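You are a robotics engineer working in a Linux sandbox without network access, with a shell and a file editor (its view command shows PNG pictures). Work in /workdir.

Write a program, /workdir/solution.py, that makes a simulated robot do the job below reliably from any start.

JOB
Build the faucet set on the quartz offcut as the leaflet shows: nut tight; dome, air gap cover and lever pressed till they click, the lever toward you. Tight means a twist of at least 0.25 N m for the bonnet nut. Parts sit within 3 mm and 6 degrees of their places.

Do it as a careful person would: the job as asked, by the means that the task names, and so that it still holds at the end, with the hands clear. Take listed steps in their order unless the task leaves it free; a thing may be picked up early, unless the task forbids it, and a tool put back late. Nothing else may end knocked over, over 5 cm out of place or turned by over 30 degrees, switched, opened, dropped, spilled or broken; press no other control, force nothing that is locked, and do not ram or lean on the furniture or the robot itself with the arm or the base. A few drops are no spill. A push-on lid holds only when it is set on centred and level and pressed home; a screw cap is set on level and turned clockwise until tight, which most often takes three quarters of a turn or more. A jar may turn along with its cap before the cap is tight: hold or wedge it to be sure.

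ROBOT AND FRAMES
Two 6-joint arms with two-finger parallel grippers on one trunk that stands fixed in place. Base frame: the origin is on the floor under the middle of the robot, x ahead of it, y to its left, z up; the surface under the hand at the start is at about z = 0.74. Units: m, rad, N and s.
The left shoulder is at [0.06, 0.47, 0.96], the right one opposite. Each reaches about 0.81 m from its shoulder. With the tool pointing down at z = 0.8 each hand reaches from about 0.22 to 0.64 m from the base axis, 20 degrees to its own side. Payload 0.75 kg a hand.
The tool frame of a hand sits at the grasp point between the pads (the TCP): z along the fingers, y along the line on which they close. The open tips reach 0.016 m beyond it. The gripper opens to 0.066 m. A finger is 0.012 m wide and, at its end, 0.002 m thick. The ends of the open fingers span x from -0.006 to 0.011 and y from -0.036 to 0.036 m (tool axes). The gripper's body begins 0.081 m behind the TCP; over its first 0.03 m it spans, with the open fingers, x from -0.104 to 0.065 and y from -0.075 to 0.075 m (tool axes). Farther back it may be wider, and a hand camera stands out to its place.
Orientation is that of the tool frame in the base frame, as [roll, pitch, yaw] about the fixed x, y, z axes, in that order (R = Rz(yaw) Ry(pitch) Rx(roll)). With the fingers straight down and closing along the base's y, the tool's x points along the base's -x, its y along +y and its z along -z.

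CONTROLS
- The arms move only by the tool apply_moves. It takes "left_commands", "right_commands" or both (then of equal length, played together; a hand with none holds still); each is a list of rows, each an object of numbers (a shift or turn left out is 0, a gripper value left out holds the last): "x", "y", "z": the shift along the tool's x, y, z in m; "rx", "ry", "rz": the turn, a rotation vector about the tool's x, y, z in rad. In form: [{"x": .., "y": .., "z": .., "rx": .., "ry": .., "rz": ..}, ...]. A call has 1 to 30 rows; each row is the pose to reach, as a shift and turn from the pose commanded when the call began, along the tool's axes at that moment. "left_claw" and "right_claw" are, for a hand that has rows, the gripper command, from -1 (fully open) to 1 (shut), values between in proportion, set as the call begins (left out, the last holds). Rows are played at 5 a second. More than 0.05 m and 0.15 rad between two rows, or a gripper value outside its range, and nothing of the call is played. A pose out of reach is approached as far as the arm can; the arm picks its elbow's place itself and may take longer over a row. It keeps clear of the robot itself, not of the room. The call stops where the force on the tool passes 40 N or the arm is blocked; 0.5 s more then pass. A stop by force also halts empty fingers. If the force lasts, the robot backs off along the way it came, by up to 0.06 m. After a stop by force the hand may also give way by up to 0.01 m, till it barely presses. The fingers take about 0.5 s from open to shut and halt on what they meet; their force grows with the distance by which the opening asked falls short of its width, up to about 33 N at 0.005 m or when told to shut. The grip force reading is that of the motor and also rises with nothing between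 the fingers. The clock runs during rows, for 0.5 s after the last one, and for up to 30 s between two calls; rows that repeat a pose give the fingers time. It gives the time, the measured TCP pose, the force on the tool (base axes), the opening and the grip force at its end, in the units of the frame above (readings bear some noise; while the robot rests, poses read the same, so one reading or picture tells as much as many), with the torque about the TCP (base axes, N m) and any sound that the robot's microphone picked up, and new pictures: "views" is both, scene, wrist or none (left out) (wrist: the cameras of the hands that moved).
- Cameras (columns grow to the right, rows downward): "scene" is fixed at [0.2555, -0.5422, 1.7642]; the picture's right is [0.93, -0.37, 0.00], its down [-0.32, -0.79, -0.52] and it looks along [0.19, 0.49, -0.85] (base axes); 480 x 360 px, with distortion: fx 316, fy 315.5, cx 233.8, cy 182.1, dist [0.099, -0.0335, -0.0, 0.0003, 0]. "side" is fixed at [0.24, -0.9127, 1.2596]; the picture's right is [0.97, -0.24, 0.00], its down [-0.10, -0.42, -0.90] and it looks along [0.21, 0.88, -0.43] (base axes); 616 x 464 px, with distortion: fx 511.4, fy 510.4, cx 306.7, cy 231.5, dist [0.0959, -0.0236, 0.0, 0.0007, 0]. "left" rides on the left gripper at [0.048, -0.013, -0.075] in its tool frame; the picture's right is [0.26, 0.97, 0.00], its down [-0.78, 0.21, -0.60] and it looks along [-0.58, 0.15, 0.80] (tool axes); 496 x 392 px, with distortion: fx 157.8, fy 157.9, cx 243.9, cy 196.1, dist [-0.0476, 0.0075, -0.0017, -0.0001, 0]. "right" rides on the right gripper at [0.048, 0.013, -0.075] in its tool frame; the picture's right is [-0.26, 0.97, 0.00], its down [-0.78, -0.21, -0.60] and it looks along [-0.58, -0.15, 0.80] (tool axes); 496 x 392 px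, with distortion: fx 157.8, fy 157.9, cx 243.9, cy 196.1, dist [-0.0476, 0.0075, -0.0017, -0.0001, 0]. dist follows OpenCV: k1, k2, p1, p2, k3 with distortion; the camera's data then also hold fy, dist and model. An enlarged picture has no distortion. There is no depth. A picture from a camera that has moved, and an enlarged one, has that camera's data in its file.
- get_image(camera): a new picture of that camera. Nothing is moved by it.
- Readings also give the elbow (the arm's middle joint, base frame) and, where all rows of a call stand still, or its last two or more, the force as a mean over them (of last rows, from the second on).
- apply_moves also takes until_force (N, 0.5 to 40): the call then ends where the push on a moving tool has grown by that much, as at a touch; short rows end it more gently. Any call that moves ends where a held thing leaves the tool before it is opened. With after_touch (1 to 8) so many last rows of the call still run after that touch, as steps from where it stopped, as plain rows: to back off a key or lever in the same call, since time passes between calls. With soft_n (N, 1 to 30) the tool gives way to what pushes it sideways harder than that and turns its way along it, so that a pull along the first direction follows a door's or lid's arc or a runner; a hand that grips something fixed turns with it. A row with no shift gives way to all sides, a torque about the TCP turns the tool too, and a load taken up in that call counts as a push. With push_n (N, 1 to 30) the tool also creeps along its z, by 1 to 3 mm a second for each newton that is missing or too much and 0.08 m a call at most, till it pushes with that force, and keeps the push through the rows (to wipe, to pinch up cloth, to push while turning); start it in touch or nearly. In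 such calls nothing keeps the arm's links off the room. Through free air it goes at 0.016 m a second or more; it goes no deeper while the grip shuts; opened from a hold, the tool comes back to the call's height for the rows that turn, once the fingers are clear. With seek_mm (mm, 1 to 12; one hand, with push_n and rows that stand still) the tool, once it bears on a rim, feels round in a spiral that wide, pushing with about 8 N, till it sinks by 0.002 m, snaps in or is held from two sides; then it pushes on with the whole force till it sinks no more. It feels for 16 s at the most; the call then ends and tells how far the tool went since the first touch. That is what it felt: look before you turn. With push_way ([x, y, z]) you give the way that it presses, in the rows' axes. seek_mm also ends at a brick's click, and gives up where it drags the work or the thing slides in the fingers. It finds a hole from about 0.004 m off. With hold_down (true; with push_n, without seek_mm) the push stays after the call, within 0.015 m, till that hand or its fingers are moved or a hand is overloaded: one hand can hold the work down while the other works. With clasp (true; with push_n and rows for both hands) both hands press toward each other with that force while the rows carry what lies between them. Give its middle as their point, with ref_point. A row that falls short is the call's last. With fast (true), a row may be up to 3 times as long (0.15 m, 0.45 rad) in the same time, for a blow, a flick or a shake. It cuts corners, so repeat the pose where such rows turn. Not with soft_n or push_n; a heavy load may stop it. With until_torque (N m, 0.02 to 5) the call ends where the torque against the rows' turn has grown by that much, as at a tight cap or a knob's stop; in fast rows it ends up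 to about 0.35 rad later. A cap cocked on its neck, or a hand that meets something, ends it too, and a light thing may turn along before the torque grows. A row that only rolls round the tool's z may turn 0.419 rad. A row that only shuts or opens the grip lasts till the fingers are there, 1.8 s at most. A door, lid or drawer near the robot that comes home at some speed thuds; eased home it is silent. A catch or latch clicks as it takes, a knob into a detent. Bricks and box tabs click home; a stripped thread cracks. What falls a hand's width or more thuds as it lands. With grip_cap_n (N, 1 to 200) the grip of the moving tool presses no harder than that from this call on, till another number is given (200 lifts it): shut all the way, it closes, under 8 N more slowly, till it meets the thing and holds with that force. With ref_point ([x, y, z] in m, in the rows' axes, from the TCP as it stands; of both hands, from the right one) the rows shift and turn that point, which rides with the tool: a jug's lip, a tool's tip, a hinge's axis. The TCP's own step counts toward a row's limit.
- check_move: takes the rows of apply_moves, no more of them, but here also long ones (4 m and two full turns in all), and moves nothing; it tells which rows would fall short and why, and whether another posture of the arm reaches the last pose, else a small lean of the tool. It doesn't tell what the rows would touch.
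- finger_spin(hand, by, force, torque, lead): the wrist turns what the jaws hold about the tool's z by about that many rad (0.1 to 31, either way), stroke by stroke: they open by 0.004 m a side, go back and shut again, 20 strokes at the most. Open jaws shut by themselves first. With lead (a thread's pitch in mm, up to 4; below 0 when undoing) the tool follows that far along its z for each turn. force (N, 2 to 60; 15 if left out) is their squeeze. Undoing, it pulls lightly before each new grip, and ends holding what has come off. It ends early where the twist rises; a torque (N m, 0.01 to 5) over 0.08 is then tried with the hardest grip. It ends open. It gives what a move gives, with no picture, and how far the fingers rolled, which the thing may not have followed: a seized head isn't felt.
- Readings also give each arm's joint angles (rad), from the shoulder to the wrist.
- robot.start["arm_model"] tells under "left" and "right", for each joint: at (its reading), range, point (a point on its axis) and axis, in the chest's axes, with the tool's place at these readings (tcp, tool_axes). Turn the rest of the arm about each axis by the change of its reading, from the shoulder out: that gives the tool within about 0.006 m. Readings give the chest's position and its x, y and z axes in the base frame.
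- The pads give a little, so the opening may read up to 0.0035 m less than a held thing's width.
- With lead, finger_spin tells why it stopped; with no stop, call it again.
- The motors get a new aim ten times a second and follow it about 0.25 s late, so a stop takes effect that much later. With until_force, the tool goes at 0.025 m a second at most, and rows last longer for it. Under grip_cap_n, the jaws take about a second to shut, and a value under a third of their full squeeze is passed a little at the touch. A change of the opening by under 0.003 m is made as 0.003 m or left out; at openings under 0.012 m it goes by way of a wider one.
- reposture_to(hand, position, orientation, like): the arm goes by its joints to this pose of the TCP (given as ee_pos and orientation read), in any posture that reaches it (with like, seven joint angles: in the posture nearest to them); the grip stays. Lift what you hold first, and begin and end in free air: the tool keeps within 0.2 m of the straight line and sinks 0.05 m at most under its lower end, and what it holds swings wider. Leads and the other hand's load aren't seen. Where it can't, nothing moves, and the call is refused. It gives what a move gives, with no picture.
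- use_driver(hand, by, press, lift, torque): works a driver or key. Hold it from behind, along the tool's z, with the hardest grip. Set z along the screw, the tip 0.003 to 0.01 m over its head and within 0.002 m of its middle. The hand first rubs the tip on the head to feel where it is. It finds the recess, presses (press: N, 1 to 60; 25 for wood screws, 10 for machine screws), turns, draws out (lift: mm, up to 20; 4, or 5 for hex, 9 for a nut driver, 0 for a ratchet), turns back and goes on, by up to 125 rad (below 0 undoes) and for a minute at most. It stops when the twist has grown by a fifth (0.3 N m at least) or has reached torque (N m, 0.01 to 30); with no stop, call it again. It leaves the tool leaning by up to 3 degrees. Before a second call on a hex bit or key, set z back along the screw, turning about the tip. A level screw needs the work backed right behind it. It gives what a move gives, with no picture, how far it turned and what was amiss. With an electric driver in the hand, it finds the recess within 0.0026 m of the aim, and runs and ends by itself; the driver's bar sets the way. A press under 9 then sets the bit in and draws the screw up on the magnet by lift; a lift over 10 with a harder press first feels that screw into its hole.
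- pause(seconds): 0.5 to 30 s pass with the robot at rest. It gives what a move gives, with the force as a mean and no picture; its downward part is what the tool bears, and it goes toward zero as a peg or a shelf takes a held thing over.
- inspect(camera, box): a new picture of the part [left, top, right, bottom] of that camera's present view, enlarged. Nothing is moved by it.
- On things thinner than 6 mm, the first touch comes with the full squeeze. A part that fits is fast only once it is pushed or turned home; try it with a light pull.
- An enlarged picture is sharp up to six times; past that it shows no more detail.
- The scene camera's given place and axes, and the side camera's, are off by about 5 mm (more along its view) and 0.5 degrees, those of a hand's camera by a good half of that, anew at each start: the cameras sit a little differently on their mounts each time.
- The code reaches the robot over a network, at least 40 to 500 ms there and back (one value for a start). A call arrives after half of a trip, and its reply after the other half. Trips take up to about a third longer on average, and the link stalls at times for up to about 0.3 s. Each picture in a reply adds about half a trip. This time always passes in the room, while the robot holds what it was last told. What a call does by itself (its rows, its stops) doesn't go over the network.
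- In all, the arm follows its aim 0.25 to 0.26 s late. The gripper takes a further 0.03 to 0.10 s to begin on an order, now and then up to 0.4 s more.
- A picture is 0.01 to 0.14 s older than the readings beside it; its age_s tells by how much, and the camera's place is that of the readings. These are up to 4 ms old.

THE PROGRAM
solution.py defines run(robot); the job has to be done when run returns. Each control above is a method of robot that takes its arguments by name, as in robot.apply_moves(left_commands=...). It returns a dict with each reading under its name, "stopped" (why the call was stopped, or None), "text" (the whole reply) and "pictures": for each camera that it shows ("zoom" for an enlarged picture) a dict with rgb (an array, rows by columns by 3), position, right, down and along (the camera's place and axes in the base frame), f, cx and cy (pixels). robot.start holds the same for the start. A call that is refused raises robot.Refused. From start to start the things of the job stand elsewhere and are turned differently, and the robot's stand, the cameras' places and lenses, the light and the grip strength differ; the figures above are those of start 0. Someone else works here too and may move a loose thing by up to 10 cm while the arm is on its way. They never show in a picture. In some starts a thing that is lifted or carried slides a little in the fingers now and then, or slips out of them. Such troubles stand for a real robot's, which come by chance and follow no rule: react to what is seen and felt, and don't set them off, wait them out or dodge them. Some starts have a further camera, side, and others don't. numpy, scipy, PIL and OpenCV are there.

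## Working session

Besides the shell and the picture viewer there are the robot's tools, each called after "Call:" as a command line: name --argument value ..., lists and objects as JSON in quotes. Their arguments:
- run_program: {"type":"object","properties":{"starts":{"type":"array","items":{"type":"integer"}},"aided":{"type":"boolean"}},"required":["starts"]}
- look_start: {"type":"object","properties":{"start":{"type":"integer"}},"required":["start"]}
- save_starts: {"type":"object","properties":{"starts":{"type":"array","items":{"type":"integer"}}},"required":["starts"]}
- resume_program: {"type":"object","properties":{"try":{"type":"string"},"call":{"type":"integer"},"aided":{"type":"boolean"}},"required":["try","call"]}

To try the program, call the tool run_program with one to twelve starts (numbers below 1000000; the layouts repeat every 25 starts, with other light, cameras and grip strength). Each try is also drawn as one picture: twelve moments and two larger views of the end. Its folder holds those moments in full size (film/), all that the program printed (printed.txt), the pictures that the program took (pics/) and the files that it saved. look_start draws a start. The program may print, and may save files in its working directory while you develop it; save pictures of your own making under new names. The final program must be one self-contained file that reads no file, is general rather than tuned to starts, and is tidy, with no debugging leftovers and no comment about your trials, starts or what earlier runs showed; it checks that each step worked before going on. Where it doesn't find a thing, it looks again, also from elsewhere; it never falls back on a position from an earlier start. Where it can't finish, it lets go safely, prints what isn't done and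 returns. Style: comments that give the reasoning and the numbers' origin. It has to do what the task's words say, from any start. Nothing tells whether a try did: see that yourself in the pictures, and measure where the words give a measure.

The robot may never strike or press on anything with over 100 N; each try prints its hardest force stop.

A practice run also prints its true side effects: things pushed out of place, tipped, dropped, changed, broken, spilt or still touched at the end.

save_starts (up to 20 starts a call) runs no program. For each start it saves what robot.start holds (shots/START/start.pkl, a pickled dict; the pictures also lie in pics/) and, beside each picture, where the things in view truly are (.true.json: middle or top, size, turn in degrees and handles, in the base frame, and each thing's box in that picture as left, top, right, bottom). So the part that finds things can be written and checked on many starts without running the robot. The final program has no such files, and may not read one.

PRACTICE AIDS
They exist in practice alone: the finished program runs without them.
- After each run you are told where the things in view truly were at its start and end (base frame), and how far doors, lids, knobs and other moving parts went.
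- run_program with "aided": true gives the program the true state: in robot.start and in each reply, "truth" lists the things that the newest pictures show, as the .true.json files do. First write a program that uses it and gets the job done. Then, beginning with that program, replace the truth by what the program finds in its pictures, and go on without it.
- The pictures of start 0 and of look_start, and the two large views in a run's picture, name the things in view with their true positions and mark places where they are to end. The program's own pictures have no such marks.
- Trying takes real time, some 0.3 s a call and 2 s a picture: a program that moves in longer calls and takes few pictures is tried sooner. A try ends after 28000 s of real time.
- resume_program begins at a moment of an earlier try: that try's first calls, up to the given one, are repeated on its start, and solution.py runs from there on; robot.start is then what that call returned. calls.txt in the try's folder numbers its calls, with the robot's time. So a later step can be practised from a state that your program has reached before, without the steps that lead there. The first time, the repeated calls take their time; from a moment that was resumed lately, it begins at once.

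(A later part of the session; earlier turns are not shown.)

```bash
cd /workdir; cat src/f_search.py src/h_eyes.py
```

```text
# ----------------------------------------------------------------------------
# Finding parts: every way a part can rest is tried at every pixel of its
# colour, and the best tries are fitted and weighed against each other
# ----------------------------------------------------------------------------

Find = namedtuple("Find", "shape T views like evidence")
SAMPLES = 40
# Directions spread evenly over the sphere, some 16 degrees apart.
HEIGHTS = np.linspace(-1, 1, 162)
DIRECTIONS = spin(Z, 2.39996 * np.arange(162))[..., 0] * np.sqrt(1 - HEIGHTS ** 2)[:, None] + HEIGHTS[:, None] * Z


@lru_cache(maxsize=None)
def template(shape, direction):
    """Even samples of what shows from one of DIRECTIONS: of the edges (place,
    direction) and of the skin (place, normal, colour, whether it is chrome)."""
    def drawn(weights):
        return np.searchsorted(np.cumsum(weights), (np.arange(SAMPLES) + 0.5) / SAMPLES * weights.sum())

    way = DIRECTIONS[direction]
    camera = Camera(pose(shape.middle + 0.35 * way, rot(swing(Z, -way))), 1, (10, 10), (20, 20))
    *_, weights, edges = camera.contour(shape, IDENTITY, 150)
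    skin, _, facing = camera.surface(shape, IDENTITY)
    skin = skin[drawn(facing)]
    return np.column_stack([shape.edges[edges[drawn(weights)], :6], shape.skin[skin, :6], shape.colours[skin],
                            shape.chrome[skin]]).astype(np.float32)


@lru_cache(maxsize=None)
def stances(shape):
    """The turns in which a shape may rest, a few mm apart at its ends."""
    leaning = [rot(t * DEG * unit([-66, 0, 74])) for t in range(-60, 61, 30)]
    turns, step = {
        # On its stands or on the socket and the nozzle, either of which may be off the board; or on its side.
        SPOUT: ([rot(-t * DEG * Y) for t in (0, 14, 20)] + [rot(t * DEG * X) for t in (90, -90)], 3),
        LEVER: ([rot(t * DEG * X) for t in (0, 90, -90, 180)], 5),
        # Upright in its holder, on either side, or propped on the ends of its tube and nozzle.
        PUMP: ([np.eye(3)] + [rot(t * DEG * X) for t in (95, -95, 116, -116)] + [rot(-45 * DEG * Y) @ R for R in leaning], 7.5),
        CARTRIDGE: ([np.eye(3), rot(90 * DEG * Y)], 10),
        COVER: ([np.eye(3), rot(90 * DEG * Y), rot(180 * DEG * Y)], 10),
    }.get(shape, ([np.eye(3), rot(21 * DEG * Y)], 30))      # flat, or across the board's edge
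    R = np.concatenate([spin(Z, np.arange(0, 360, step) * DEG) @ turn for turn in turns])
    if shape not in (SPOUT, LEVER, PUMP):
        R = R[np.unique(R[..., 2].round(3) + 0.0, axis=0, return_index=True)[1]]
    return R, (R[:, 2] @ shape.hull.T).min(1)


def dropped(shape, T):
    """T raised or lowered till the shape just touches the board or the table."""
    points = apply(T, shape.hull)
    return raised(T, (floor(points) - points[:, 2]).max())


def scan(picture, shapes, tile=40, margin=280):
    """Likely poses of the shapes in one picture: (score, shape, pose, picture, pixel)."""
    # Layers for the templates to be laid on: edges in 8 directions, the colours, and an empty one.
    layers = np.pad(np.vstack([picture.layers * picture.free, picture.colours]), ((0, 1), (margin, margin), (margin, margin)))
    strides = np.array([1, layers.shape[2], layers[0].size])
    stride = int(np.clip(2.6 * MM * picture.f / (picture.eye[2] - BOARD_TOP * MM), 2, 6))
    found = []
    for shape in shapes:
        R, lowest = stances(shape)
        colour, each = np.bincount(shape.colours).argmax(), np.arange(len(R))
        spots = np.argwhere(picture.colours[colour, ::stride, ::stride].T > 0.6) * stride
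        spots = spots[np.all(np.abs(picture.at_height(spots, BOARD_TOP * MM)[:, :2] - [0.02, 0]) < [0.36, 0.62], 1)]
        for corner in np.unique(spots // tile, axis=0):
            # Within a tile the view changes too little to matter.
            pixels = spots[np.all(spots // tile == corner, 1)]
            if len(pixels) < 4:
                continue
            middle = pixels.mean(0)
            ray = unit(picture.rays(middle))
            table = np.array([template(shape, k) for k in (-ray @ R @ DIRECTIONS.T).argmax(1)])
            edges, along, skin, normals = (table[..., k:k + 3] @ R.swapaxes(1, 2) for k in (0, 3, 6, 9))
            shown = ~((table[..., 13] > 0) & mirrors_wood(normals, ray))
            # The sample that is laid on the pixel: one of the right colour that faces the camera.
            anchors = skin[each, (shown * (table[..., 12] == colour) * (1 - normals @ ray + normals[..., 2])).argmax(1)]
            heights = anchors[:, 2] - lowest + floor(picture.at_height(middle, -0.04))
            origins = (picture.at_height(middle, heights) - anchors)[:, None]
            at = picture.project(origins + edges)
            turn = bearing(picture.project(origins + edges + 1e-3 * along) - at) / np.pi * 8 + 4
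            layer = np.hstack([turn.round() % 8, np.where(shown, 8 + table[..., 12], len(layers) - 1)])
            at = np.clip(np.hstack([at, picture.project(origins + skin)]) - middle, -margin, margin - 1)
            index = (np.dstack([at.round(), layer]) @ strides).astype(int)
            weights = np.repeat(np.column_stack([np.full(len(R), 2.5 / SAMPLES), 1 / (shown.sum(1) + 3)]), SAMPLES, 1)
            scores = np.array([(layers.take(index + k) * weights).sum(1) for k in (pixels + margin) @ strides[:2]]).T
            for k in np.argsort(-scores.max(1))[:4]:
                pixel = pixels[scores[k].argmax()]
                T = dropped(shape, pose(picture.at_height(pixel, heights[k]) - anchors[k], R[k]))
                T = pose(picture.at_height(pixel, T[2, 3] + anchors[k, 2]) - anchors[k], R[k])
                found.append((scores[k].max(), shape, T, picture, pixel))
    return found


def likeness(pictures, shape, T):
    """How well pictures bear out a pose, edges and colours counting for 1 each.
    A mere corner of a part in view isn't believed."""
    support, count = np.array([picture.support(shape, T) for picture in pictures]).T
    area, agreed = sum(picture.colouring(shape, T).sum(1) for picture in pictures)
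    return support @ count / (count.sum() + 20) + agreed / (area + 30 * MM * MM)


def alike(shape, A, B):
    """Whether two poses are about the same."""
    axes = [0, 2] if shape in (SPOUT, LEVER, PUMP) else [2]
    return norm(apply(A, shape.middle) - apply(B, shape.middle)) < 12 * MM and norm((A - B)[:3, axes].T).max() < 0.3


def rested(shape, T):
    """T set exactly upright or level where a flat top leaves it no other way
    to be, and how far the pose may then be doubted."""
    points = apply(T, shape.hull)
    levels = floor(points[points[:, 2] < points[:, 2].min() + 6 * MM])
    tilt = np.arccos(np.clip(T[2, 2], -1, 1))
    exact = np.round(tilt / (np.pi / 2)) * np.pi / 2
    middle = apply(T, shape.middle)
    for place in RING_PEGS * MM:
        if shape in RINGS and tilt < 25 * DEG and norm((middle - place)[:2]) < 8 * MM:
            return pose(np.r_[middle[:2], place[2]]), doubt([0.003, 0.003, 0.0007], 0.015)
    if shape in (SPOUT, PUMP) or np.ptp(levels) > 0 or abs(tilt - exact) > 14 * DEG or (shape is LEVER and exact):
        return T, doubt_about(pose(middle), T, [0.005, 0.005, 0.003], [0.06, 0.06, 0.1])
    T = orbit(T, middle, (exact - tilt) * unit(np.cross(Z, T[:3, 2])))
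    bare = levels[0] - 12 * MM < points[:, 2].min() < levels[0] + 12 * MM and norm((STANDS.cloud - middle)[:, :2]).min() > 0.015
    T = dropped(shape, T) if bare else T
    turns = [0.015, 0.015, 0.1] if exact != np.pi / 2 else [0.015, 0.1, 0.1]
    frame = pose(middle, spin(Z, bearing(T[:3, 2]) + np.pi / 2))
    return T, doubt_about(frame, T, [0.005, 0.005, 0.001 if bare else 0.003], turns)


def key_shown(pictures, T):
    """How much of the cartridge's red key is in sight at the pose T, and how much of that is red (mm^2)."""
    return sum(picture.colouring(CARTRIDGE, T)[:, RED] for picture in pictures) / MM ** 2


def keyed(pictures, T):
    """The cartridge's pose T, turned about its axis to match the red key and the square stem."""
    def merit(turn):
        U = T @ pose(R=spin(Z, turn))
        support = sum(picture.support(CARTRIDGE, U)[0] for picture in pictures)
        return key_shown(pictures, U) @ [-1, 2.5] + 100 * support - 0.1 * abs(turn)

    return T @ pose(R=spin(Z, max(np.arange(-180, 180, 10) * DEG, key=merit)))


def recognise(pictures, shapes, guesses=()):
    """Yields (shape, pose) for those of the shapes that are found. The surest
    goes first, and claims its pixels from the rest."""
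    def judged(shape, T, views):
        return Find(shape, T, views, likeness(views, shape, T), sum(p.evidence(shape, T, np.zeros((1, 3)))[0] for p in views))

    def outdone(f):
        # A bit of a part, or of a larger one, may well look very much like the part.
        return any(g.shape is f.shape or norm(apply(f.T, f.shape.middle) - apply(g.T, g.shape.middle)) < g.shape.radius
                   for g in fitted if g.evidence > 1.8 * abs(f.evidence))

    shapes, tried, fitted = list(shapes), [], []
    guesses = list(guesses) + [(ring, pose(place * MM)) for ring in RINGS for place in RING_PEGS] + [(LEVER, pose(LEVER_PEG * MM))]
    tries = sorted((t for picture in pictures for t in scan(picture, set(shapes))), key=lambda t: -t[0])
    tries = [(9, shape, T, None, (0, 0)) for shape, T in guesses] + tries
    while shapes:
        for score, shape, T, picture, (u, v) in tries:
            middle = pose(apply(T, shape.middle))
            views = [p for p in pictures if p.inside(p.project(middle[:3, 3]), -2 * p.f * shape.radius)]
            if (score > 0.6 and shape in shapes and views and (picture is None or picture.free[v, u])
                    and sum(f.shape is shape for f in fitted) < 6 + 2 * (shape in RINGS)
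                    and not any(other is shape and alike(shape, T, U) for other, U in tried)):
                prior = doubt_about(middle, T, [0.01, 0.01, 0.005], [0.15, 0.15, 0.2])
                U = fit([picture], shape, T, prior, (4, 2.5, 1.5))[0] if picture else T
                U = fit(views, shape, U, prior, (6, 4, 2), T)[0]
                U = fit(views, shape, *rested(shape, U), (3, 2, 1.2))[0]
                tried += [(shape, T), (shape, U)]
                fitted.append(judged(shape, U, views))
        # Right fits have a likeness of 0.85 to 1.6, and nearly all wrong ones less than 0.8.
        fitted = [f for f in fitted if f.like > 0.8]
        if not fitted:
            return
        shape, T, views, like, evidence = max((f for f in fitted if not outdone(f)), key=lambda f: f.like + 0.15 * np.log(max(f.evidence, 1)))
        if shape is CARTRIDGE:
            T = fit(views, shape, *rested(shape, keyed(views, T)), (3, 2, 1.2))[0]
        note("   found", shape=SHAPES[id(shape)], like=like, ev=evidence, next=[round(f.like, 2) for f in fitted if f.shape is shape and not alike(shape, T, f.T)], T=np.r_[apply(T, shape.middle) * 1000, np.arccos(T[2, 2]) / DEG, bearing(T[:3, 0]) / DEG])
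        yield shape, T
        shapes.remove(shape)
        for picture in views:
            picture.claim([(shape, T)])
            picture.scene.append((shape, T))
        fitted = [judged(*f[:3]) if norm((f.T - T)[:3, 3]) < 0.25 else f for f in fitted
                  if f.shape in shapes and not alike(shape, T, f.T)]


def leaflet_place(pictures):
    """The leaflet's pose: where along the board its lower part shows no wood."""
    sheet = np.array([(190 + 0.56 * h, y, h - 67) for h in (10, 30, 50, 70) for y in range(-210, 211, 10)]) * MM
    shifts = np.arange(-300, 301, 5)[:, None] * MM * Y
    score = -norm(shifts)
    for picture in pictures:
        pixels = picture.project(sheet + shifts[:, None])
        u, v = np.moveaxis(np.clip(pixels, 0, picture.size - 1).astype(int), -1, 0)
        score = score + ((picture.colours[GREY, v, u] - 0.4) * (picture.free[v, u] & picture.inside(pixels))).sum(1)
    return pose(shifts[score.argmax()])


# ----------------------------------------------------------------------------
# Looking: for the slab, for loose parts, and at a part in or under the hand
# ----------------------------------------------------------------------------

# Places to look at, on one side of the slab (mm); together they take in the
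# board and the table round it. The second set lies between the first.
SURVEYS = [(-150, 130), (-150, 380), (120, 400), (130, 190)], [(-200, 20), (-200, 280), (-40, 500), (10, 270), (200, 330)]
# Edge support is 0.36 or more for a right pose of the slab, and 0.32 at most for a wrong one.
SUPPORTED = 0.33
# The evidence for a part in view is 3 to 35, and mostly under 2.5 where there is none.
PLAIN = 2.5


class Eyes(Workplace):
    @staticmethod
    def slab_in(picture, guesses, reach):
        """The best fit of the slab near the guesses: support, pose, information."""
        fits = []
        for T in guesses:
            T, information = fit([picture], SLAB, picture.align(SLAB, T, reach), doubt(0.02, 0.08), (6, 4, 2, 1.2))
            support, count = picture.support(SLAB, T)
            fits.append((support * ramp(count, 0, 300), T, information))       # a mere corner proves nothing
        return max(fits, key=lambda f: f[0])

    @staticmethod
    def misviews(picture, T):
        """Before calibration the camera may be rolled by 6 degrees, and 20 mm too near or far."""
        along = picture.T[:3, 2]
        return [moved(T, depth * along, roll * along) for roll in (0, -0.05, 0.05, -0.1, 0.1) for depth in (0, -0.02, 0.02)]

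    def find_slab(self, arm):
        """Looks over the table for the brass body with the slab's outline round it."""
        for y in 0, -0.2, 0.2:
            arm.assume(pose([0.55, y, 0.74 - TABLE_TOP * MM]))       # the table is at 0.74 m
            self.travel(arm, next(self.viewpoints(arm, 0 * Z, (0.45, 0.38))))
            picture = arm.look(0 * Z, 0.26)
            _, _, sizes, middles = cv2.connectedComponentsWithStats((picture.colours[BRASS] > 0.5).astype(np.uint8))
            places = picture.at_height(middles[1 + np.argsort(-sizes[1:, cv2.CC_STAT_AREA])], 0.04) - 0.04 * Z
            for place in places[norm(places) < 0.25][:4]:
                support, T, information = self.slab_in(picture, self.misviews(picture, pose(place)), 20)
                note("find slab", picture, [(SLAB, T)], support=support, off=difference(T, IDENTITY) * 1000)
                if support > SUPPORTED:
                    arm.learn(picture, T, information)
                    return
        raise Trouble("the quartz offcut isn't to be seen")

    def calibrate(self, arm):
        """Ties the arm's readings to the slab, by pictures from postures far apart."""
        choices = np.array(list(self.viewpoints(arm, 0.02 * Z, (0.24, 0.32, 0.4))))
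        choices = choices[arm.tool(choices)[:, 2, 3] > 0.11]
        q, visited = choices[0], []
        for _ in range(10):
            self.travel(arm, q)
            picture = arm.look(0.02 * Z, 0.15)
            guesses = self.misviews(picture, IDENTITY)
            support, T, information = self.slab_in(picture, *((guesses, 50) if len(arm.sightings) < 4 else (guesses[:3], 14)))
            note("calibrate", picture, [(SLAB, T)], support=support, off=difference(T, IDENTITY) * 1000)
            if support > SUPPORTED:
                arm.learn(picture, T, information)
            if len(arm.sightings) == 7:
                return
            visited.append(q)
            q = choices[norm((choices[:, None] - visited) * [2, 2, 1, 1, 1, 0.5]).min(1).argmax()]
        raise Trouble(f"the {arm.side} camera doesn't make out the slab")

    def views(self, point, radius, distances, slants=(0, 20, 40)):
        """Pictures of a point from ever new directions, the steepest first."""
        for arm in sorted(self.arms, key=lambda arm: norm(arm.base[:3, 3] - point) + 0.08 * arm.parked):
            choices = np.array(list(self.viewpoints(arm, point, distances, slants))).reshape(-1, 6)
            ways = unit(arm.camera(choices)[:, :3, 3] - point)
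            merit, novelty = 0.3 * ways[:, 2] - np.linspace(0, 0.1, len(ways)), np.full(len(ways), 0.6)
            while len(ways) and novelty.max() > 0.15:
                k = np.argmax(merit + novelty)
                self.travel(arm, choices[k], WIDEST)
                yield arm.look(point, radius)
                novelty = np.minimum(novelty, angle_between(ways, ways[k]))

    def identify(self, pictures, sought):
        """Updates the poses of the parts sought from pictures. Returns those not found."""
        if not pictures:
            return sought
        known = [(SLAB, IDENTITY)] + [(p.shape, p.T) for p in self.parts if p.T is not None and p not in sought]
        for picture in pictures:
            picture.scene = picture.scene[:1] + known
            picture.claim(picture.scene)
        if len(self.leaflet) > 1:
            self.leaflet = [(LEAFLET, leaflet_place(pictures))]
        for picture in pictures:
            picture.claim(self.leaflet)
            picture.scene += self.leaflet + [(STANDS, IDENTITY)]
        missing, shapes = list(sought), [p.shape for p in sought]
        # Either kind of ring passes for the other unless both are tried.
        if any(ring in shapes for ring in RINGS):
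            shapes += {p.shape for p in self.parts if p.shape in RINGS and p.shape not in shapes and not p.mounted}
        for shape, T in recognise(pictures, shapes, [(p.shape, p.T) for p in sought if p.T is not None]):
            matches = [p for p in missing if p.shape is shape]
            if matches:
                part = min(matches, key=lambda p: 1 if p.T is None else norm((p.T - T)[:3, 3]))
                part.T, part.sure = T, shape is not CARTRIDGE or key_shown(pictures, T)[1] > 10
                missing.remove(part)
            if not missing:
                break
        for picture in pictures: note("identify", picture, [(p.shape, p.T) for p in sought if p not in missing], missing=[p.name for p in missing])
        return missing

    def survey(self):
        """Looks all over the board for the loose parts. Those not found have no pose afterward."""
        missing = [part for part in self.parts if not part.mounted]
        for places in SURVEYS:
            sides = (1, -1) if self.arms[1].parked else (-1, 1)
            points = [np.array([x, side * y, -45]) * MM for side in sides for x, y in places]
            missing = self.identify([p for point in points for p in islice(self.views(point, 0.16, (0.4, 0.34)), 2)], missing)
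            for part in missing:
                part.T = None
            if not missing:
                return

    def locate(self, part):
        """Finds a loose part's exact pose: where it was, else round there, else anywhere."""
        def closely():
            views = self.views(part.middle, part.shape.radius + 0.04, (0.26, 0.32))
            if self.identify(list(islice(views, 2)), [part]):
                return False
            # The cartridge's key may face away, and its square stem leaves four ways for it to be turned.
            for _ in range(3):
                if not part.sure:
                    self.identify(list(islice(views, 1)), [part])
            return True

        if part.T is not None:
            if closely():
                return
            near = [p for p in self.parts if not p.mounted and (p.T is None or norm(p.middle - part.middle) < 0.1)]
            pictures = list(islice(self.views(part.middle, 0.13 + part.shape.radius, (0.4, 0.34)), 2))
            if part not in self.identify(pictures, near) and closely():
                return
        self.survey()
        if part.T is None:
            raise Trouble(f"the {part.name} isn't to be found")
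        closely()

    def sight(self, arm, part, spread):
        """Refines a resting part's pose from just above it. Returns how far off it was."""
        middle = part.middle
        picture = arm.look(middle, part.shape.radius + 4 * spread)
        picture.scene += self.scene(part)
        prior = doubt_about(pose(middle), part.T, [spread, spread, 1.5 * MM], [0.03, 0.03, 0.06])
        T, evidence = hunt([picture], part.shape, part.T, prior, orbit(part.T, middle, fanned(0.05, 0.15, 9)[:, None] * Z),
                           (4 * spread, 4 * spread, 1.5 * MM))
        note("sight " + part.name, picture, [(part.shape, T), (part.shape, part.T)], ev=evidence, like=likeness([picture], part.shape, T), off=difference(T, part.T) * 1000)
        if evidence < PLAIN or likeness([picture], part.shape, T) < 0.65:
            raise Trouble(f"the {part.name} isn't where it was")
        part.T = T
        return norm(part.middle - middle)

    def sight_held(self, picture=None):
        """Refines the held part's pose in the hand, in which it may have slid or swung."""
        part, arm = self.held, self.holder
        self.check_grip(arm, part, self.grasp)
        picture = picture or arm.look(apply(arm.tool() @ self.hold, part.shape.middle), part.shape.radius + 0.015)
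        picture.scene += self.scene(part)
        tool = arm.tool()
        expected, pinch = tool @ self.hold, tool @ pose(PINCH)
        # The fingers centre a part; it is freest to turn about the line on which they close.
        prior = doubt_about(pinch, expected, [1.5 * MM, 0.8 * MM, 1.5 * MM], [0.02, 0.03, 0.02])
        poses = orbit(expected, pinch[:3, 3], fanned(0.06, 0.9, 41)[:, None] * tool[:3, 1])
        T, evidence = hunt([picture], part.shape, expected, prior, poses, (10 * MM, 3 * MM, 10 * MM), tool[:3, :3])
        note("held " + part.name, picture, [(part.shape, T), (part.shape, expected)], ev=evidence, off=difference(inverse(tool) @ T, self.hold) * 1000, w=arm.width * 1000)
        self.hold = inverse(tool) @ T

    @staticmethod
    def check_grip(arm, part, grasp):
        # The pads give by up to 3.5 mm.
        if not -5 * MM < arm.width - grasp.width < 3 * MM:
            raise Trouble(f"the {part.name} isn't properly between the fingers")

    def anchor(self, picture, part, T):
        """Ties a picture of a part at T to the slab in it.

        The slab is loose and may have slid, and the calibration leaves about
        1 mm. So the frame is moved, level, to where the part's seat seems to be.
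        """
        built = Assembly(SLAB, [(p.shape, p.T) for p in self.parts if p.mounted and p is not part])
        hand, tool = picture.scene[0]
        picture.scene = [(hand, tool), (part.shape, T)]
        slab, evidence = hunt([picture], built, IDENTITY, doubt([MM, MM, 0.7 * MM], [0.003, 0.003, 0.004]),
                              pose(R=spin(Z, fanned(0.02, 0.15, 9))), (20 * MM, 20 * MM, 0), loyalty=1)
        note("seat " + part.name, picture, [(SLAB, slab), (part.shape, T)], ev=evidence, slab=difference(slab, IDENTITY) * 1000)
        picture.T = inverse(slab) @ picture.T
        picture.scene = [(hand, inverse(slab) @ tool)] + built.members
        entry = np.r_[part.seat[:2, 3], part.entry]
        level = pose((apply(slab, entry) - entry) * [1, 1, 0]) @ orbit(IDENTITY, entry, rotvec(slab) * Z)
        for arm in self.arms:
            arm.reframe(level)
        for other in self.parts:
            if other.T is not None and not other.on_post(other.T):
                other.T = inverse(level) @ other.T
        return picture

    def sight_entry(self):
        """Looks at the held part and its seat together."""
        part, arm = self.held, self.holder
        picture = arm.look((arm.tool() @ self.hold)[:3, 3], np.clip(2 * part.shape.radius, 0.065, 0.11))
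        self.sight_held(picture)
        self.anchor(picture, part, arm.tool() @ self.hold)

    def measure(self, part, pictures=None):
        """Finds how high a part is on its post and how it is turned, from the
        pictures given or from two sides. One that isn't there has no pose afterward."""
        if pictures is None:
            radius = part.shape.radius + 0.04
            pictures = islice(self.views(part.middle, radius, 0.16 + radius * np.array([0.5, 1]), (35, 55)), 2)
        pictures = [self.anchor(picture, part, part.T) for picture in pictures]
        low, high = part.seat[2, 3] - 0.008, part.entry + 0.005
        turns = bearing(part.T[:3, 0]) + (fanned(0.15, 1.5, 49) if part.facing else np.zeros(1))
        expected = pose(np.r_[part.seat[:2, 3], part.T[2, 3]], spin(Z, bearing(part.T[:3, 0])))
        poses = pose(np.r_[part.seat[:2, 3], (low + high) / 2], spin(Z, turns))
        T, evidence = hunt(pictures, part.shape, expected, doubt([0.7 * MM, 0.7 * MM, 2 * MM], [0.02, 0.02, 0.06]), poses,
                           (0, 0, (high - low) / 2))
        for picture in pictures: note("mounted " + part.name, picture, [(part.shape, T)], ev=evidence, T=difference(T, pose(part.seat[:3, 3] * [1, 1, 0])) * [1000, 1000, 1000, 1 / DEG, 1 / DEG, 1 / DEG])
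        if evidence < PLAIN:
            part.T, part.mounted = None, False
            raise Trouble(f"the {part.name} isn't on its post")
        part.T = T
```

```bash
cd /workdir; cat src/c_models.py; cat x/dbg.py x/full.py x/r10.py; cat dev.py t4.py t3.py
```

```text
# ----------------------------------------------------------------------------
# The kit, in mm, as measured in enlarged pictures. A part's frame has its
# origin on the axis at the bottom, z up, and its front (tube, key, handle,
# nozzle) toward -x: the way it stands in the finished set.
# ----------------------------------------------------------------------------

FINE = 1.5 * MM

BASE_RING = Shape(Turned("chrome", [(21.9, 0, 0.7), (29, 0, 0.7), (29, 5), (26.8, 9.8, 1), (21.9, 9.8, 1)], step=FINE))
BEARING_RING = Shape(Turned("white", [(21.9, 0, 1), (27, 0, 1), (27, 3.2, 0.3), (26.2, 4), (22.9, 4, 0.3),
                                      (21.9, 3, 1)], step=FINE))
RINGS = BASE_RING, BEARING_RING
SPOUT = Shape(Turned("chrome", [(22, 0, 0.5), (27, 0, 1), (27, 48, 1), (22, 48, 1)]),
              rod("chrome", 10, (-25, 0, 20.4), (-167, 0, 73)), rod("chrome", 10, (-164, 0, 75), (-180, 0, 64)),
              Turned("chrome", [(0, 44.7), (11, 44.7, 1), (11, 64, 0.5), (0, 64)], at=(-180, 0, 0)))
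CARTRIDGE = Shape(Turned("blue", [(0, 0), (15.9, 0, 0.5), (17.35, 1.5), (17.35, 35.3, 0.7), (15.4, 36.6, 0.3),
                                  (12.45, 36.6, 0.7), (12.45, 53.7, 0.7), (10.5, 55.2, 0.3), (0, 55.2)], step=FINE),
                  block("white", (-4.4, 4.4), (-4.4, 4.4), (55.2, 73), step=FINE),
                  Hull("red", [(x, side * y, z) for x in (-20.5, -17) for side in (1, -1)
                               for y, z in ((0.8, 12), (2.6, 16), (2.6, 24.5))], step=FINE))
NUT = Shape(Turned("brass", [(22, 0, 1), (26.35, 0, 1), (26.35, 24, 1), (13, 24, 1), (13, 20, 0.5), (22, 20)],
                   step=FINE))
DOME = Shape(Turned("chrome", [(22, 0, 1), (26.2, 0, 1), (26.2, 8), (24.1, 11.5), (21, 13.2), (13.2, 14.2, 1),
                               (13.2, 0, 0.3)], step=FINE))
LEVER = Shape(Turned("chrome", [(0, 0), (19.5, 0, 1), (19.5, 19), (16, 24.6, 1), (0, 24.6)]),
              Hull("chrome", [(x, y, z - d) for x, z in ((-17, 21.2), (-97, 34)) for y in (-8.1, 8.1) for d in (0, 6)]))
COVER = Shape(Turned("chrome", [(0, 44), (20.1, 44), (20.1, 0), (22.5, 0, 1), (22.5, 46), (20.1, 52, 1), (0, 52)]),
              Turned("dark", [(0, 43), (19.5, 43), (19.5, 0, 1), (20, 0), (20, 44), (0, 44)]))
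PUMP = Shape(Turned("white", [(0, 0), (3.1, 0), (5.6, 2.5), (5.6, 44.5), (0, 44.5)], step=FINE),
             Turned("chrome", [(0, 44.5), (12.9, 44.5, 1), (12.9, 59, 1), (5.1, 59, 0.7), (5.1, 75, 0.7),
                               (12.9, 75, 1), (12.9, 88), (11.4, 89.5, 1), (0, 89.5)], step=FINE),
             rod("chrome", 3.5, (-12, 0, 84), (-60, 0, 82)), rod("chrome", 3.3, (-59, 0, 83), (-66, 0, 74)))

# The slab with what is fixed to it: the faucet body, the air gap's stub and
# the soap flange. The origin is on the body's axis in the slab's top face.
SIDE = 95
SLAB = Shape(block("quartz", (-60, 60), (-140, 140), (-30, 0), step=4 * MM),
             Turned("brass", [(0, 0), (21.1, 0, 1), (21.1, 17.9, 1), (21.1, 20.1, 1), (21.1, 46.9, 1), (21.1, 49.1, 1),
                              (21.1, 74.5), (19.6, 76, 0.7), (19, 76, 0.7), (17.8, 74.8, 0.5), (17.8, 51), (0, 51)]),
             Turned("white", [(0, 0), (24, 0, 1), (24, 3, 0.5), (18.6, 3, 1), (18.6, 39, 0.5), (15.5, 42, 0.3),
                              (0, 42)], at=(0, SIDE, 0)),
             Turned("chrome", [(0, 0), (19.4, 0, 1), (19.4, 14, 1), (8.7, 14, 1), (6, 11.5, 1), (6, 1), (0, 1)],
                    at=(0, -SIDE, 0)))


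def peg(x, y, radius, height):
    return Turned("wood", [(0, -55), (radius, -55, 0.5), (radius, height - 55, 1), (0, height - 55)], (x, y, 0),
                  step=3 * MM)


# The kit board under the slab, with its stands, in the slab's frame.
BOARD_X, BOARD_Y, BOARD_TOP, TABLE_TOP, TABLE_EDGE = (-150, 170), (-440, 440), -55.5, -67.5, -290
BOARD = Shape(block("wood", BOARD_X, BOARD_Y, (TABLE_TOP, BOARD_TOP), step=8 * MM))
RING_PEGS = np.array([(-75, y, -48) for y in (215, 300, 385)])      # where a ring rests on a peg's shoulder
LEVER_PEG = np.array([120, -215, -50])
STANDS = Shape(peg(70, 215, 20.5, 33), peg(70, 395, 11.5, 44), peg(120, -215, 16, 5), peg(120, -215, 5, 18),
               peg(120, -300, 16, 43), *(peg(x, y, r, h) for x, y, _ in RING_PEGS for r, h in ((24, 7), (20, 11))))
# The A3 leaflet leans back on its easel, somewhere along the back of the board.
LEAFLET = Shape(Hull("white", [(x, y, z) for x, z in ((188, -67), (340, 200), (400, -67)) for y in (-220, 220)],
                     step=8 * MM))


# ----------------------------------------------------------------------------
# The gripper, in mm along the tool's axes, from the task's figures and from
# pictures that one hand took of the other
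# ----------------------------------------------------------------------------

WIDEST = 0.066
# Cuts through a finger: z, the span in x, and the span in y beyond half the opening.
FINGER_CUTS = [(16, (-1.3, 8.4), (0.2, 1.9)), (-20, (-13.6, 16.5), (3.3, 15.6)), (-36, (-24, 20), (4, 22)),
               (-52, (-33, 30), (5, 26)), (-75, (-26, 21), (6, 25))]
PAD = np.array([3.5, 0, 8]) * MM       # the middle of a fingertip's solid end
PINCH = np.array([5, 0, 13]) * MM      # where the tapered fingers bear on a part


@lru_cache(maxsize=64)
def fingers(opening_mm, cuts=len(FINGER_CUTS)):
    return Shape(*(Hull("black", [(x, side * (opening_mm / 2 + y), z) for z, xs, ys in pair for x in xs for y in ys],
                        crease=0, step=(1 if cuts == 2 else 6) * MM)
                   for side in (1, -1) for pair in zip(FINGER_CUTS, FINGER_CUTS[1:cuts])))


TIPS = Shape(*fingers(round(WIDEST / MM), 2).solids)
TIPS.edges = TIPS.edges[TIPS.edges[:, 2] > -17 * MM]        # without the cut where the model ends


@lru_cache(maxsize=2)
def palm(camera_side):
    """The rail, the wrist, the hand camera on its stalk and the bracket opposite."""
    coarse = dict(step=10 * MM)
    return Shape(block("black", (-30, 20), (-75, 75), (-105, -75), **coarse),
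                 block("black", (-34, 30), (-35, 35), (-215, -105), **coarse),
                 block("black", (20, 65), (-2 * camera_side, 32 * camera_side), (-96, -68), **coarse),
                 block("black", (-125, -30), (-26, 26), (-148, -92), **coarse))
import pickle, time, os, resource
np.set_printoptions(precision=1, suppress=True, linewidth=200)
LOG = []
CALLS = [0]
SHAPES = {id(v): k for k, v in list(globals().items()) if isinstance(v, Shape)}
def fmt(v):
    if isinstance(v, (float, np.floating)): return f"{v:.2f}"
    if isinstance(v, tuple): return "(" + " ".join(fmt(x) for x in v) + ")"
    if isinstance(v, list): return "[" + " ".join(fmt(x) for x in v) + "]"
    return str(v)
def note(tag, picture=None, items=(), **values):
    if picture is not None:
        tag = f"#{len(LOG)} " + tag
        def name(sh): return SHAPES.get(id(sh)) or ("fingers", round(sh.solids[0].corners[:, 1].min() * 2000 - 0.4))
        d = dict(tag=tag, jpg=cv2.imencode(".png", picture.rgb)[1], f=picture.f, cx=picture.centre[0], cy=picture.centre[1], position=picture.eye.copy(),
                        right=picture.T[:3, 0].copy(), down=picture.T[:3, 1].copy(), along=picture.T[:3, 2].copy(), q=getattr(picture, "q", None),
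                        scene=[(name(sh), T) for sh, T in picture.scene], items=[(name(sh), T) for sh, T in items])
        with open("log.pkl", "ab") as f: pickle.dump(d, f)
        LOG.append(None)
    print(f"[{CALLS[0]}] {tag}", *(f"{k}={fmt(v)}" for k, v in values.items()), file=OUT, flush=True)
OUT = open("notes.txt", "a")
class Spy:
    def __init__(s, robot): s.robot, s.start, s.Refused, s.last = robot, robot.start, robot.Refused, robot.start
    def __getattr__(s, name):
        def call(**kw):
            t = time.time(); r = getattr(s.robot, name)(**kw); CALLS[0] += 1
            if "clock" in r: s.last = r
            keep = {k: v for k, v in r.items() if k not in ("pictures",)}
            with open("calls.pkl", "ab") as f: pickle.dump((CALLS[0], name, kw, keep, time.time() - t), f)
            if r.get("stopped") or r.get("heard"): note("   ->", stopped=r.get("stopped"), heard=r.get("heard"))
            return r
        return call
def checkpoint(w, name):
    st = dict(arms=[{k: v for k, v in a.__dict__.items() if k not in ("robot", "palm", "reply", "lens")} for a in w.arms],
              parts=[{k: v for k, v in p.__dict__.items() if k in ("T", "mounted", "sure", "fast")} for p in w.parts],
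              leaflet=[T for _, T in w.leaflet], calls=CALLS[0])
    if not os.path.exists("start.pkl"): pickle.dump(w.robot.start, open("start.pkl", "wb"))
    pickle.dump(st, open(f"cp_{name}.pkl", "wb"))
    note("CHECKPOINT " + name, clock=w.robot.last["clock"], cpu=time.process_time(), MB=resource.getrusage(0).ru_maxrss // 1000)
def restore(cls, robot, run, name):
    st = pickle.load(open(f"/workdir/runs/{run}/cp_{name}.pkl", "rb")); spy = Spy(robot); now = robot.start
    spy.start = pickle.load(open(f"/workdir/runs/{run}/start.pkl", "rb")); w = cls(spy)
    for a, d in zip(w.arms, st["arms"]):
        a.__dict__.update(d)
        if a.side + "_ee_pos" in now: a.take(now)
    for p, d in zip(w.parts, st["parts"]): p.__dict__.update(d)
    w.leaflet = [(LEAFLET, T) for T in st["leaflet"]]; CALLS[0] = st["calls"]
    return w
def replay_aims(w, run, upto):
    with open(f"/workdir/runs/{run}/calls.pkl", "rb") as f:
        for _ in range(upto):
            n, name, kw, r, t = pickle.load(f)
            for a in w.arms:
                if name == "reposture_to" and kw["hand"] == a.side:
                    a.aim = inverse(a.root) @ pose(kw["position"], Rotation.from_euler("xyz", kw["orientation"]).as_matrix())
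                if name == "apply_moves" and a.side + "_commands" in kw:
                    row = list(kw[a.side + "_commands"][-1].values()); a.aim = a.aim @ pose(row[:3], rot(row[3:])); a.take(r)
                    if r["stopped"]: a.aim = a.read
    CALLS[0] = upto
def truth(w, name):
    return [(np.array(t["centre"]) * 1000, t["yaw"], t["tilt"]) for t in w.robot.last.get("truth", []) if name in t["name"]]
_run, _mount, _prepare = run, Hands.mount, Hands.prepare
def mount(self, part):
    _mount(self, part); checkpoint(self, f"done{self.parts.index(part)}" + "r" * all(p.mounted for p in self.parts))
def prepare(self):
    _prepare(self); checkpoint(self, "ready")
Hands.mount, Hands.prepare = mount, prepare
def run(robot):
    _run(Spy(robot))
def run(robot):
    w = restore(Hands, robot, "015_start126", "done4"); replay_aims(w, "015_start126", 240)
    nut = w.parts[5]; nut.T = pose(70 * MM * Z)
    w.rise(w.arms[1], 0.06)
    print(w.fasten(nut), nut.T[2, 3])
import glob,pickle,sys,time,json
for _f in sorted(glob.glob('/workdir/src/*.py')):
    exec(compile(open(_f).read(),_f,'exec'))
from mont import mont
SHAPES = {id(v): k for k, v in list(globals().items()) if isinstance(v, Shape)}
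VERB=[0]
def note(tag,picture=None,items=(),**v):
    if VERB[0]: print(tag,v)
np.set_printoptions(precision=3,suppress=True,linewidth=200)
def draw(pic,items,scale=2,text='',im=None,crop=None):
    im=cv2.resize(cv2.cvtColor(pic.rgb,cv2.COLOR_RGB2BGR),None,fx=scale,fy=scale,interpolation=cv2.INTER_CUBIC)
    cols=[(0,0,255),(0,255,0),(255,0,255),(255,255,0),(0,160,255),(255,0,0)]
    for k,(sh,T) in enumerate(items):
        _,px,nr,w,_=pic.contour(sh,T,limit=3000)
        for u in (px+0.5)*scale-0.5: cv2.circle(im,(int(u[0]*8),int(u[1]*8)),6,cols[k%6],-1,cv2.LINE_AA,3)
    if text: cv2.putText(im,text,(3,14),0,0.5,(0,255,255),1)
    return im
def load(run):
    L=pickle.load(open(f'/workdir/runs/{run}/log.pkl','rb')); out=[]
    for d in L:
        p=Picture(d); p.d=d; out.append(p)
    return out
def grid(pic,O,U,V,ur,vr,ppm=8,text=''):
    """picture resampled on the plane O+uU+vV (mm), with a grid"""
    u=np.arange(ur[0],ur[1],1/ppm); v=np.arange(vr[1],vr[0],-1/ppm)
    P=O+MM*(u[None,:,None]*U+v[:,None,None]*V)
    im=cv2.remap(cv2.cvtColor(pic.rgb,cv2.COLOR_RGB2BGR),pic.project(P).astype(np.float32),None,cv2.INTER_CUBIC); o=im.copy()
    for a in range(int(np.ceil(ur[0]/5))*5,int(ur[1]),5):
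        x=int(round((a-ur[0])*ppm)); cv2.line(o,(x,0),(x,im.shape[0]),(0,0,255) if a%10==0 else (255,128,0),1)
    for a in range(int(np.ceil(vr[0]/5))*5,int(vr[1]),5):
        y=int(round((vr[1]-a)*ppm)); cv2.line(o,(0,y),(im.shape[1],y),(0,0,255) if a%10==0 else (255,128,0),1)
    im=cv2.addWeighted(im,0.7,o,0.3,0)
    for a in range(int(np.ceil(ur[0]/10))*10,int(ur[1]),10): cv2.putText(im,str(a),(int((a-ur[0])*ppm)+1,im.shape[0]-3),0,0.35,(0,255,255),1)
    for a in range(int(np.ceil(vr[0]/10))*10,int(vr[1]),10): cv2.putText(im,str(a),(1,int((vr[1]-a)*ppm)-1),0,0.35,(0,255,255),1)
    cv2.putText(im,text,(30,12),0,0.45,(0,255,255),1)
    return im
from scipy.spatial import cKDTree
def coarse(pic,sh,T,reach=30,step=2):
    """shift across the view that puts the contour on edges"""
    _,px,nr,w,_=pic.contour(sh,T,limit=150)
    g=np.mgrid[-reach:reach+1:step,-reach:reach+1:step].reshape(2,-1).T
    dx=cv2.GaussianBlur(pic.dx,(0,0),1.5); dy=cv2.GaussianBlur(pic.dy,(0,0),1.5)
    at=px[None]+g[:,None]; a=sample(dx,at); b=sample(dy,at)
    nx,ny=nr[None,:,0,None],nr[None,:,1,None]
    ac=norm(a*nx+b*ny); al=norm(b*nx-a*ny)
    s=((ac-al)/(ac+al+0.015)*pic.inside(at))@w
    d=g[s.argmax()]; c=apply(T,sh.middle); z=(c-pic.eye)@pic.T[:3,2]
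    return moved(T,pic.T[:3,:2]@d*z/pic.f)
def shapefit(build,P,free,obs,widths=(4,3,2,1.5,1.2),sig=1.0):
    """obs: list of [pic,T,prior,T0]"""
    P=dict(P)
    for width in widths:
        sh=build(P); pert=[]
        for k in free:
            Q=dict(P); Q[k]+=0.002; s2=build(Q)
            i=cKDTree(np.c_[s2.edges[:,:3],1e-3*(s2.edges[:,6:9]+s2.edges[:,9:12])]).query(np.c_[sh.edges[:,:3],1e-3*(sh.edges[:,6:9]+sh.edges[:,9:12])])[1]
            d=(s2.edges[i,:3]-sh.edges[:,:3])/0.002; d[norm(d)>0.01]=0; pert.append(d)
        n=len(obs); m=len(free); rowsJ=[];W=[];O=[];S=[]
        H0=np.zeros((6*n+m,)*2); g0=np.zeros(6*n+m)
        for a,(pic,T,prior,T0) in enumerate(obs):
            pts,px,nr,w,rows=pic.contour(sh,T,limit=1000)
            J=np.zeros((len(pts),6*n+m)); Jp=pic.motion(pts,nr,T[:3,3]); J[:,6*a:6*a+6]=Jp
            for b,d in enumerate(pert): J[:,6*n+b]=np.sum(Jp[:,:3]*(d[rows]@T[:3,:3].T),1)
            o,s=pic.edges_across(px,nr,int(2.5*width)+2); rowsJ.append(J);W.append(w*min(1,150/w.sum()));O.append(o);S.append(s)
            H0[6*a:6*a+6,6*a:6*a+6]=prior; g0[6*a:6*a+6]=prior@difference(T,T0)
        H0[6*n:,6*n:]=np.eye(m)/sig**2
        J,W,O,S=map(np.concatenate,(rowsJ,W,O,S)); st=np.zeros(6*n+m)
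        for w in np.linspace(width,max(1,0.6*width),6):
            pull=S**2*np.exp(-0.5*((O-(J@st)[:,None])/w)**2); tot=pull.sum(1); tr=W*tot/(tot+0.12)/(0.5*w)**2
            H=H0+J.T@(tr[:,None]*J); st=np.linalg.solve(H,J.T@(tr*(pull*O).sum(1)/(tot+1e-9))-g0)
        for a,o in enumerate(obs): o[1]=moved(o[1],st[6*a:6*a+3],st[6*a+3:6*a+6])
        for b,k in enumerate(free): P[k]+=st[6*n+b]
    sd=np.sqrt(np.diag(np.linalg.inv(H))[6*n:])
    print(' '.join(f'{k}={P[k]:.2f}({s:.2f})' for k,s in zip(free,sd)))
    return P
def hough(obs,at,rr,zr,ppm=8,text='',occl=None):
    r=np.arange(rr[0],rr[1],1/ppm*2)+1e-3; z=np.arange(zr[1],zr[0],-1/ppm*2); acc=np.zeros((len(z),len(r)))
    t=np.arange(48)*2*np.pi/48; c=np.c_[np.cos(t),np.sin(t),0*t]; tg=np.c_[-np.sin(t),np.cos(t),0*t]
    for o in obs:
        pic,T=o[:2]
        P=(np.array(at)+r[None,:,None,None]*c+z[:,None,None,None]*Z)*MM
        u=pic.project(apply(T,P)); d=unit(pic.project(apply(T,P+1e-4*tg))-u)
        a=sample(pic.dx,u); b=sample(pic.dy,u); nx,ny=d[...,1,None],-d[...,0,None]
        ac=norm(a*nx+b*ny); al=norm(b*nx-a*ny); s=np.maximum(ac-2*al,0)/(ac+0.04)*pic.inside(u)
        acc+=s.mean(-1)*min(1,pic.f/norm(apply(T,np.array(at)*MM)-pic.eye)/3000)
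    from scipy.ndimage import maximum_filter
    pk=np.argwhere((acc==maximum_filter(acc,5))&(acc>0.45*acc.max())); pk=sorted(pk,key=lambda i:-acc[tuple(i)])[:14]
    print(text,' '.join(f'({r[j]:.1f},{z[i]:.1f}:{acc[i,j]/acc.max():.2f})' for i,j in pk))
    im=cv2.resize((acc/acc.max()*255).astype(np.uint8),None,fx=2,fy=2); im=cv2.applyColorMap(im,cv2.COLORMAP_INFERNO)
    for a in range(int(np.ceil(rr[0]/5))*5,int(rr[1]),5): cv2.putText(im,'|'+str(a),(int((a-rr[0])*ppm)-1,im.shape[0]-3),0,0.35,(0,255,0),1)
    for a in range(int(np.ceil(zr[0]/5))*5,int(zr[1]),5): cv2.putText(im,'_'+str(a),(1,int((zr[1]-a)*ppm)-1),0,0.35,(0,255,0),1)
    return im
def side_grid(pic,T,at,ur,vr,ppm=8,text='',axis=Z):
    """plane through the axis, facing the camera; v is true height for points in that plane"""
    O=apply(T,np.array(at)*MM); V=T[:3,:3]@axis; U=unit(np.cross(V,pic.eye-O))
    return grid(pic,O,U,V,ur,vr,ppm,text+f' el={90-angle_between(V,pic.eye-O)/DEG:.0f}')
def readT(p):
    r=p.d['read']; cam=p.d['cam']; return pose(r[cam+'_ee_pos'],Rotation.from_euler('xyz',r[cam+'_orientation']).as_matrix())
def pack(ims,out,W=1900):
    rows=[[]]
    for i in ims:
        if sum(j.shape[1]+4 for j in rows[-1])+i.shape[1]>W: rows.append([])
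        rows[-1].append(i)
    H=sum(max(i.shape[0] for i in r)+4 for r in rows); o=np.zeros((H,max(sum(j.shape[1]+4 for j in r) for r in rows),3),np.uint8); y=0
    for r in rows:
        x=0
        for i in r: o[y:y+i.shape[0],x:x+i.shape[1]]=i; x+=i.shape[1]+4
        y+=max(i.shape[0] for i in r)+4
    cv2.imwrite(out,o)
class FakeRobot:
    def __init__(s,n): s.start=pickle.load(open(f'/workdir/shots/{n}/start.pkl','rb'))
def things(n):
    T={}
    for f in glob.glob(f'/workdir/shots/{n}/pics/*.true.json'):
        for t in json.load(open(f))['things']: T[(t['name'],tuple(t['centre']))]=t
    return list(T.values())
def truthpose(part,t,S):
    """pose in the slab frame of an upright part from a truth entry"""
    R=spin(Z,(t['yaw']+90)*DEG); c=np.array(t['centre'])-S
    return pose(c-R@part.shape.middle,R)
NAMES={'base ring':'base ring','lower bearing ring':'bearing ring','upper bearing ring':'bearing ring','spout':'swivel spout','cartridge':'faucet cartridge','nut':'bonnet nut','dome':'dome cover','lever':'faucet lever','air gap cover':'air gap cover','soap pump':'soap pump'}
def unpickle(path):
    out=[]
    with open(path,'rb') as f:
        while True:
            try: out.append(pickle.load(f))
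            except EOFError: return out
def shp(n): return globals()[n] if isinstance(n,str) else fingers(n[1])
def rdir(run): return sorted(glob.glob(f'/workdir/runs/{run}*'))[0]
def logs(run,idx=None):
    L=unpickle(rdir(run)+'/log.pkl'); out={}
    for k in (range(len(L)) if idx is None else idx):
        d=L[k]; d['rgb']=cv2.imdecode(d['jpg'],1); p=Picture(d); p.q=d['q']; p.tag=d['tag']; p.scene=[(shp(n),T) for n,T in d['scene']]; p.items=[(shp(n),T) for n,T in d['items']]; out[k]=p
    return out
def slab_of(n):
    th=things(n%25); return np.array([t for t in th if t['name']=='quartz offcut'][0]['centre'])-[0,0,.0095]
RUNS=sorted(r.split('/')[-1] for r in glob.glob('/workdir/runs/014_*'))
def runstart(run): return int(run.split('start')[-1])
def truths(run):
    st=pickle.load(open(rdir(run)+'/cp_survey.pkl','rb'))['start']; th=st['truth']; S=slab_of(runstart(run)); out={}
    for name,tn in NAMES.items():
        c=sorted([t for t in th if t['name']==tn],key=lambda t:t['centre'][1]); t=dict(c[-1 if name.startswith('upper') else 0]); t['c']=np.array(t['centre'])-S; out[name]=t
    return out
from t3 import *
import dev
def why(run,name):
    w=fake(rdir('014_start'+run).split('/')[-1]); k=[p.name for p in w.parts].index(name); p=w.parts[k]
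    for q in w.parts[:k]: q.T=q.seat; q.mounted=True
    print(run,name,'middle',(p.middle*1000).round(),'tilt',np.arccos(p.T[2,2])/DEG,'yaw',bearing(p.T[:3,0])/DEG,'bottom',(apply(p.T,p.shape.hull)[:,2].min()*1000).round(1),'truth',truths(rdir('014_start'+run).split('/')[-1])[name]['c']*1000,'leaf',w.leaflet[0][1][1,3])
    poses=np.array([g.pose for g in p.grasps]); tools=p.T@poses; cloud=w.cloud(p)
    for arm in w.arms:
        aw=awkwardness(arm.joints(tools)); aw2=awkwardness(arm.joints(raised(tools,p.lift))); ok=np.flatnonzero(np.isfinite(aw+aw2))
        hr=w.headroom(arm,tools[ok],max(g.opening for g in p.grasps))
        rm=np.array([min(w.room(arm,raised(tools[g],h),cloud,p.grasps[g].opening,6*MM) for h in (0,.015,.035)) for g in ok])
        print('  ',arm.side,'reach',len(ok),'headroom ok',(hr>-0.7*MM).sum(),'best',(hr.max()*1000).round(1) if len(ok) else None,'room ok',(rm>-.5*MM).sum(),'both',((hr>-0.7*MM)&(rm>-.5*MM)).sum(),'stagings',len(w.stagings(p)))
    try:
        arm,grasp,site,final=w.plan(p); print('  ',LEGS[-1])
        w.held,w.hold,w.grasp,w.holder=p,inverse(grasp.pose),grasp,arm; arm.q=arm.joints(raised(p.T@grasp.pose,p.lift)); _,_,site,final=w.plan(p); print('  ',LEGS[-1]); w.held=None; p.T=site
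        if not final: w.plan(p); print('  ',LEGS[-1])
    except Trouble as e: print('  ',e)
for a in sys.argv[1:]: why(*a.split(':'))
from dev import *
import resource,os
def fake(run):
    st=pickle.load(open(rdir(run)+'/cp_survey.pkl','rb')); r=FakeRobot(0); r.start=st['start']; w=Hands(r)
    for a,d in zip(w.arms,st['arms']): a.__dict__.update(d)
    found=pickle.load(open(rdir(run)+'/found.pkl','rb')); left=list(w.parts)
    for n,T in found:
        sh=[p.shape for p in w.parts if p.name==n][0]; p=[p for p in left if p.shape is sh][0]; p.T=T; left.remove(p)
    if not os.path.exists(rdir(run)+'/leaf.pkl'):
        L=logs(run); pics=[p for p in L.values() if 'survey' in p.tag]
        for p in pics: p.scene+=[(SLAB,np.eye(4))]; p.claim(p.scene)
        pickle.dump(leaflet_place(pics),open(rdir(run)+'/leaf.pkl','wb'))
    w.leaflet=[(LEAFLET,pickle.load(open(rdir(run)+'/leaf.pkl','rb')))]
    return w
import dev
LEGS=[]
def note(tag,picture=None,items=(),**v):
    if 'plan' in tag: LEGS.append(v['legs'])
dev.note=note
if __name__=='__main__':
  for run in RUNS:
    if str(runstart(run)) not in sys.argv[1:]: continue
    w=fake(run); print(run)
    for p in w.parts:
        t=time.time(); s=''
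        try:
          for leg in range(4):
            LEGS.clear(); L=w.plan(p)
            if L is None: raise Trouble('no plan')
            arm,grasp,site,final=L; first=LEGS[-1]
            w.held,w.hold,w.grasp,w.holder=p,inverse(grasp.pose),grasp,arm; arm.q=arm.joints(raised(p.T@grasp.pose,p.lift))
            L=w.plan(p)
            if L is None: raise Trouble('no plan held')
            _,_,site,final=L; w.held=None; p.T=site
            if leg==0 and (len(first)>1 or first[0][6]+first[0][7]>2.6 or first[0][5]!=0 and p.facing): s+=str(first).replace('np.float64','')
            if final: break
          p.mounted=True
          if p.shape is NUT: p.T=raised(p.T,-0.007); a,g,turn=w.sweep(p,p.handles,-150*DEG); s+=f' sweep {a.side} {turn/DEG:.0f} tilt {np.arccos(-g.pose[2,2])/DEG:.0f}'
          if p.presses: a,g,turn=w.sweep(p,p.presses,0)
          if p.facing=='swivels':
            
            for _ in range(4):
                y=bearing(p.T[:3,0]); a,g,turn=w.sweep(p,p.handles,-y if abs(y)>0.01 else 0.1)
                if abs(y)<0.01: break
                s+=f' swivel {turn/DEG:.0f}'; p.T=p.T@pose(R=spin(Z,turn))
        except Trouble as e: s+=f' TROUBLE {e}'; w.held=None; p.T=p.seat; p.mounted=True
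        if s or leg: print(f'  {p.name} legs={leg+1} {time.time()-t:.0f}s',s,flush=True)
    print('  MB',resource.getrusage(0).ru_maxrss//1000)
```

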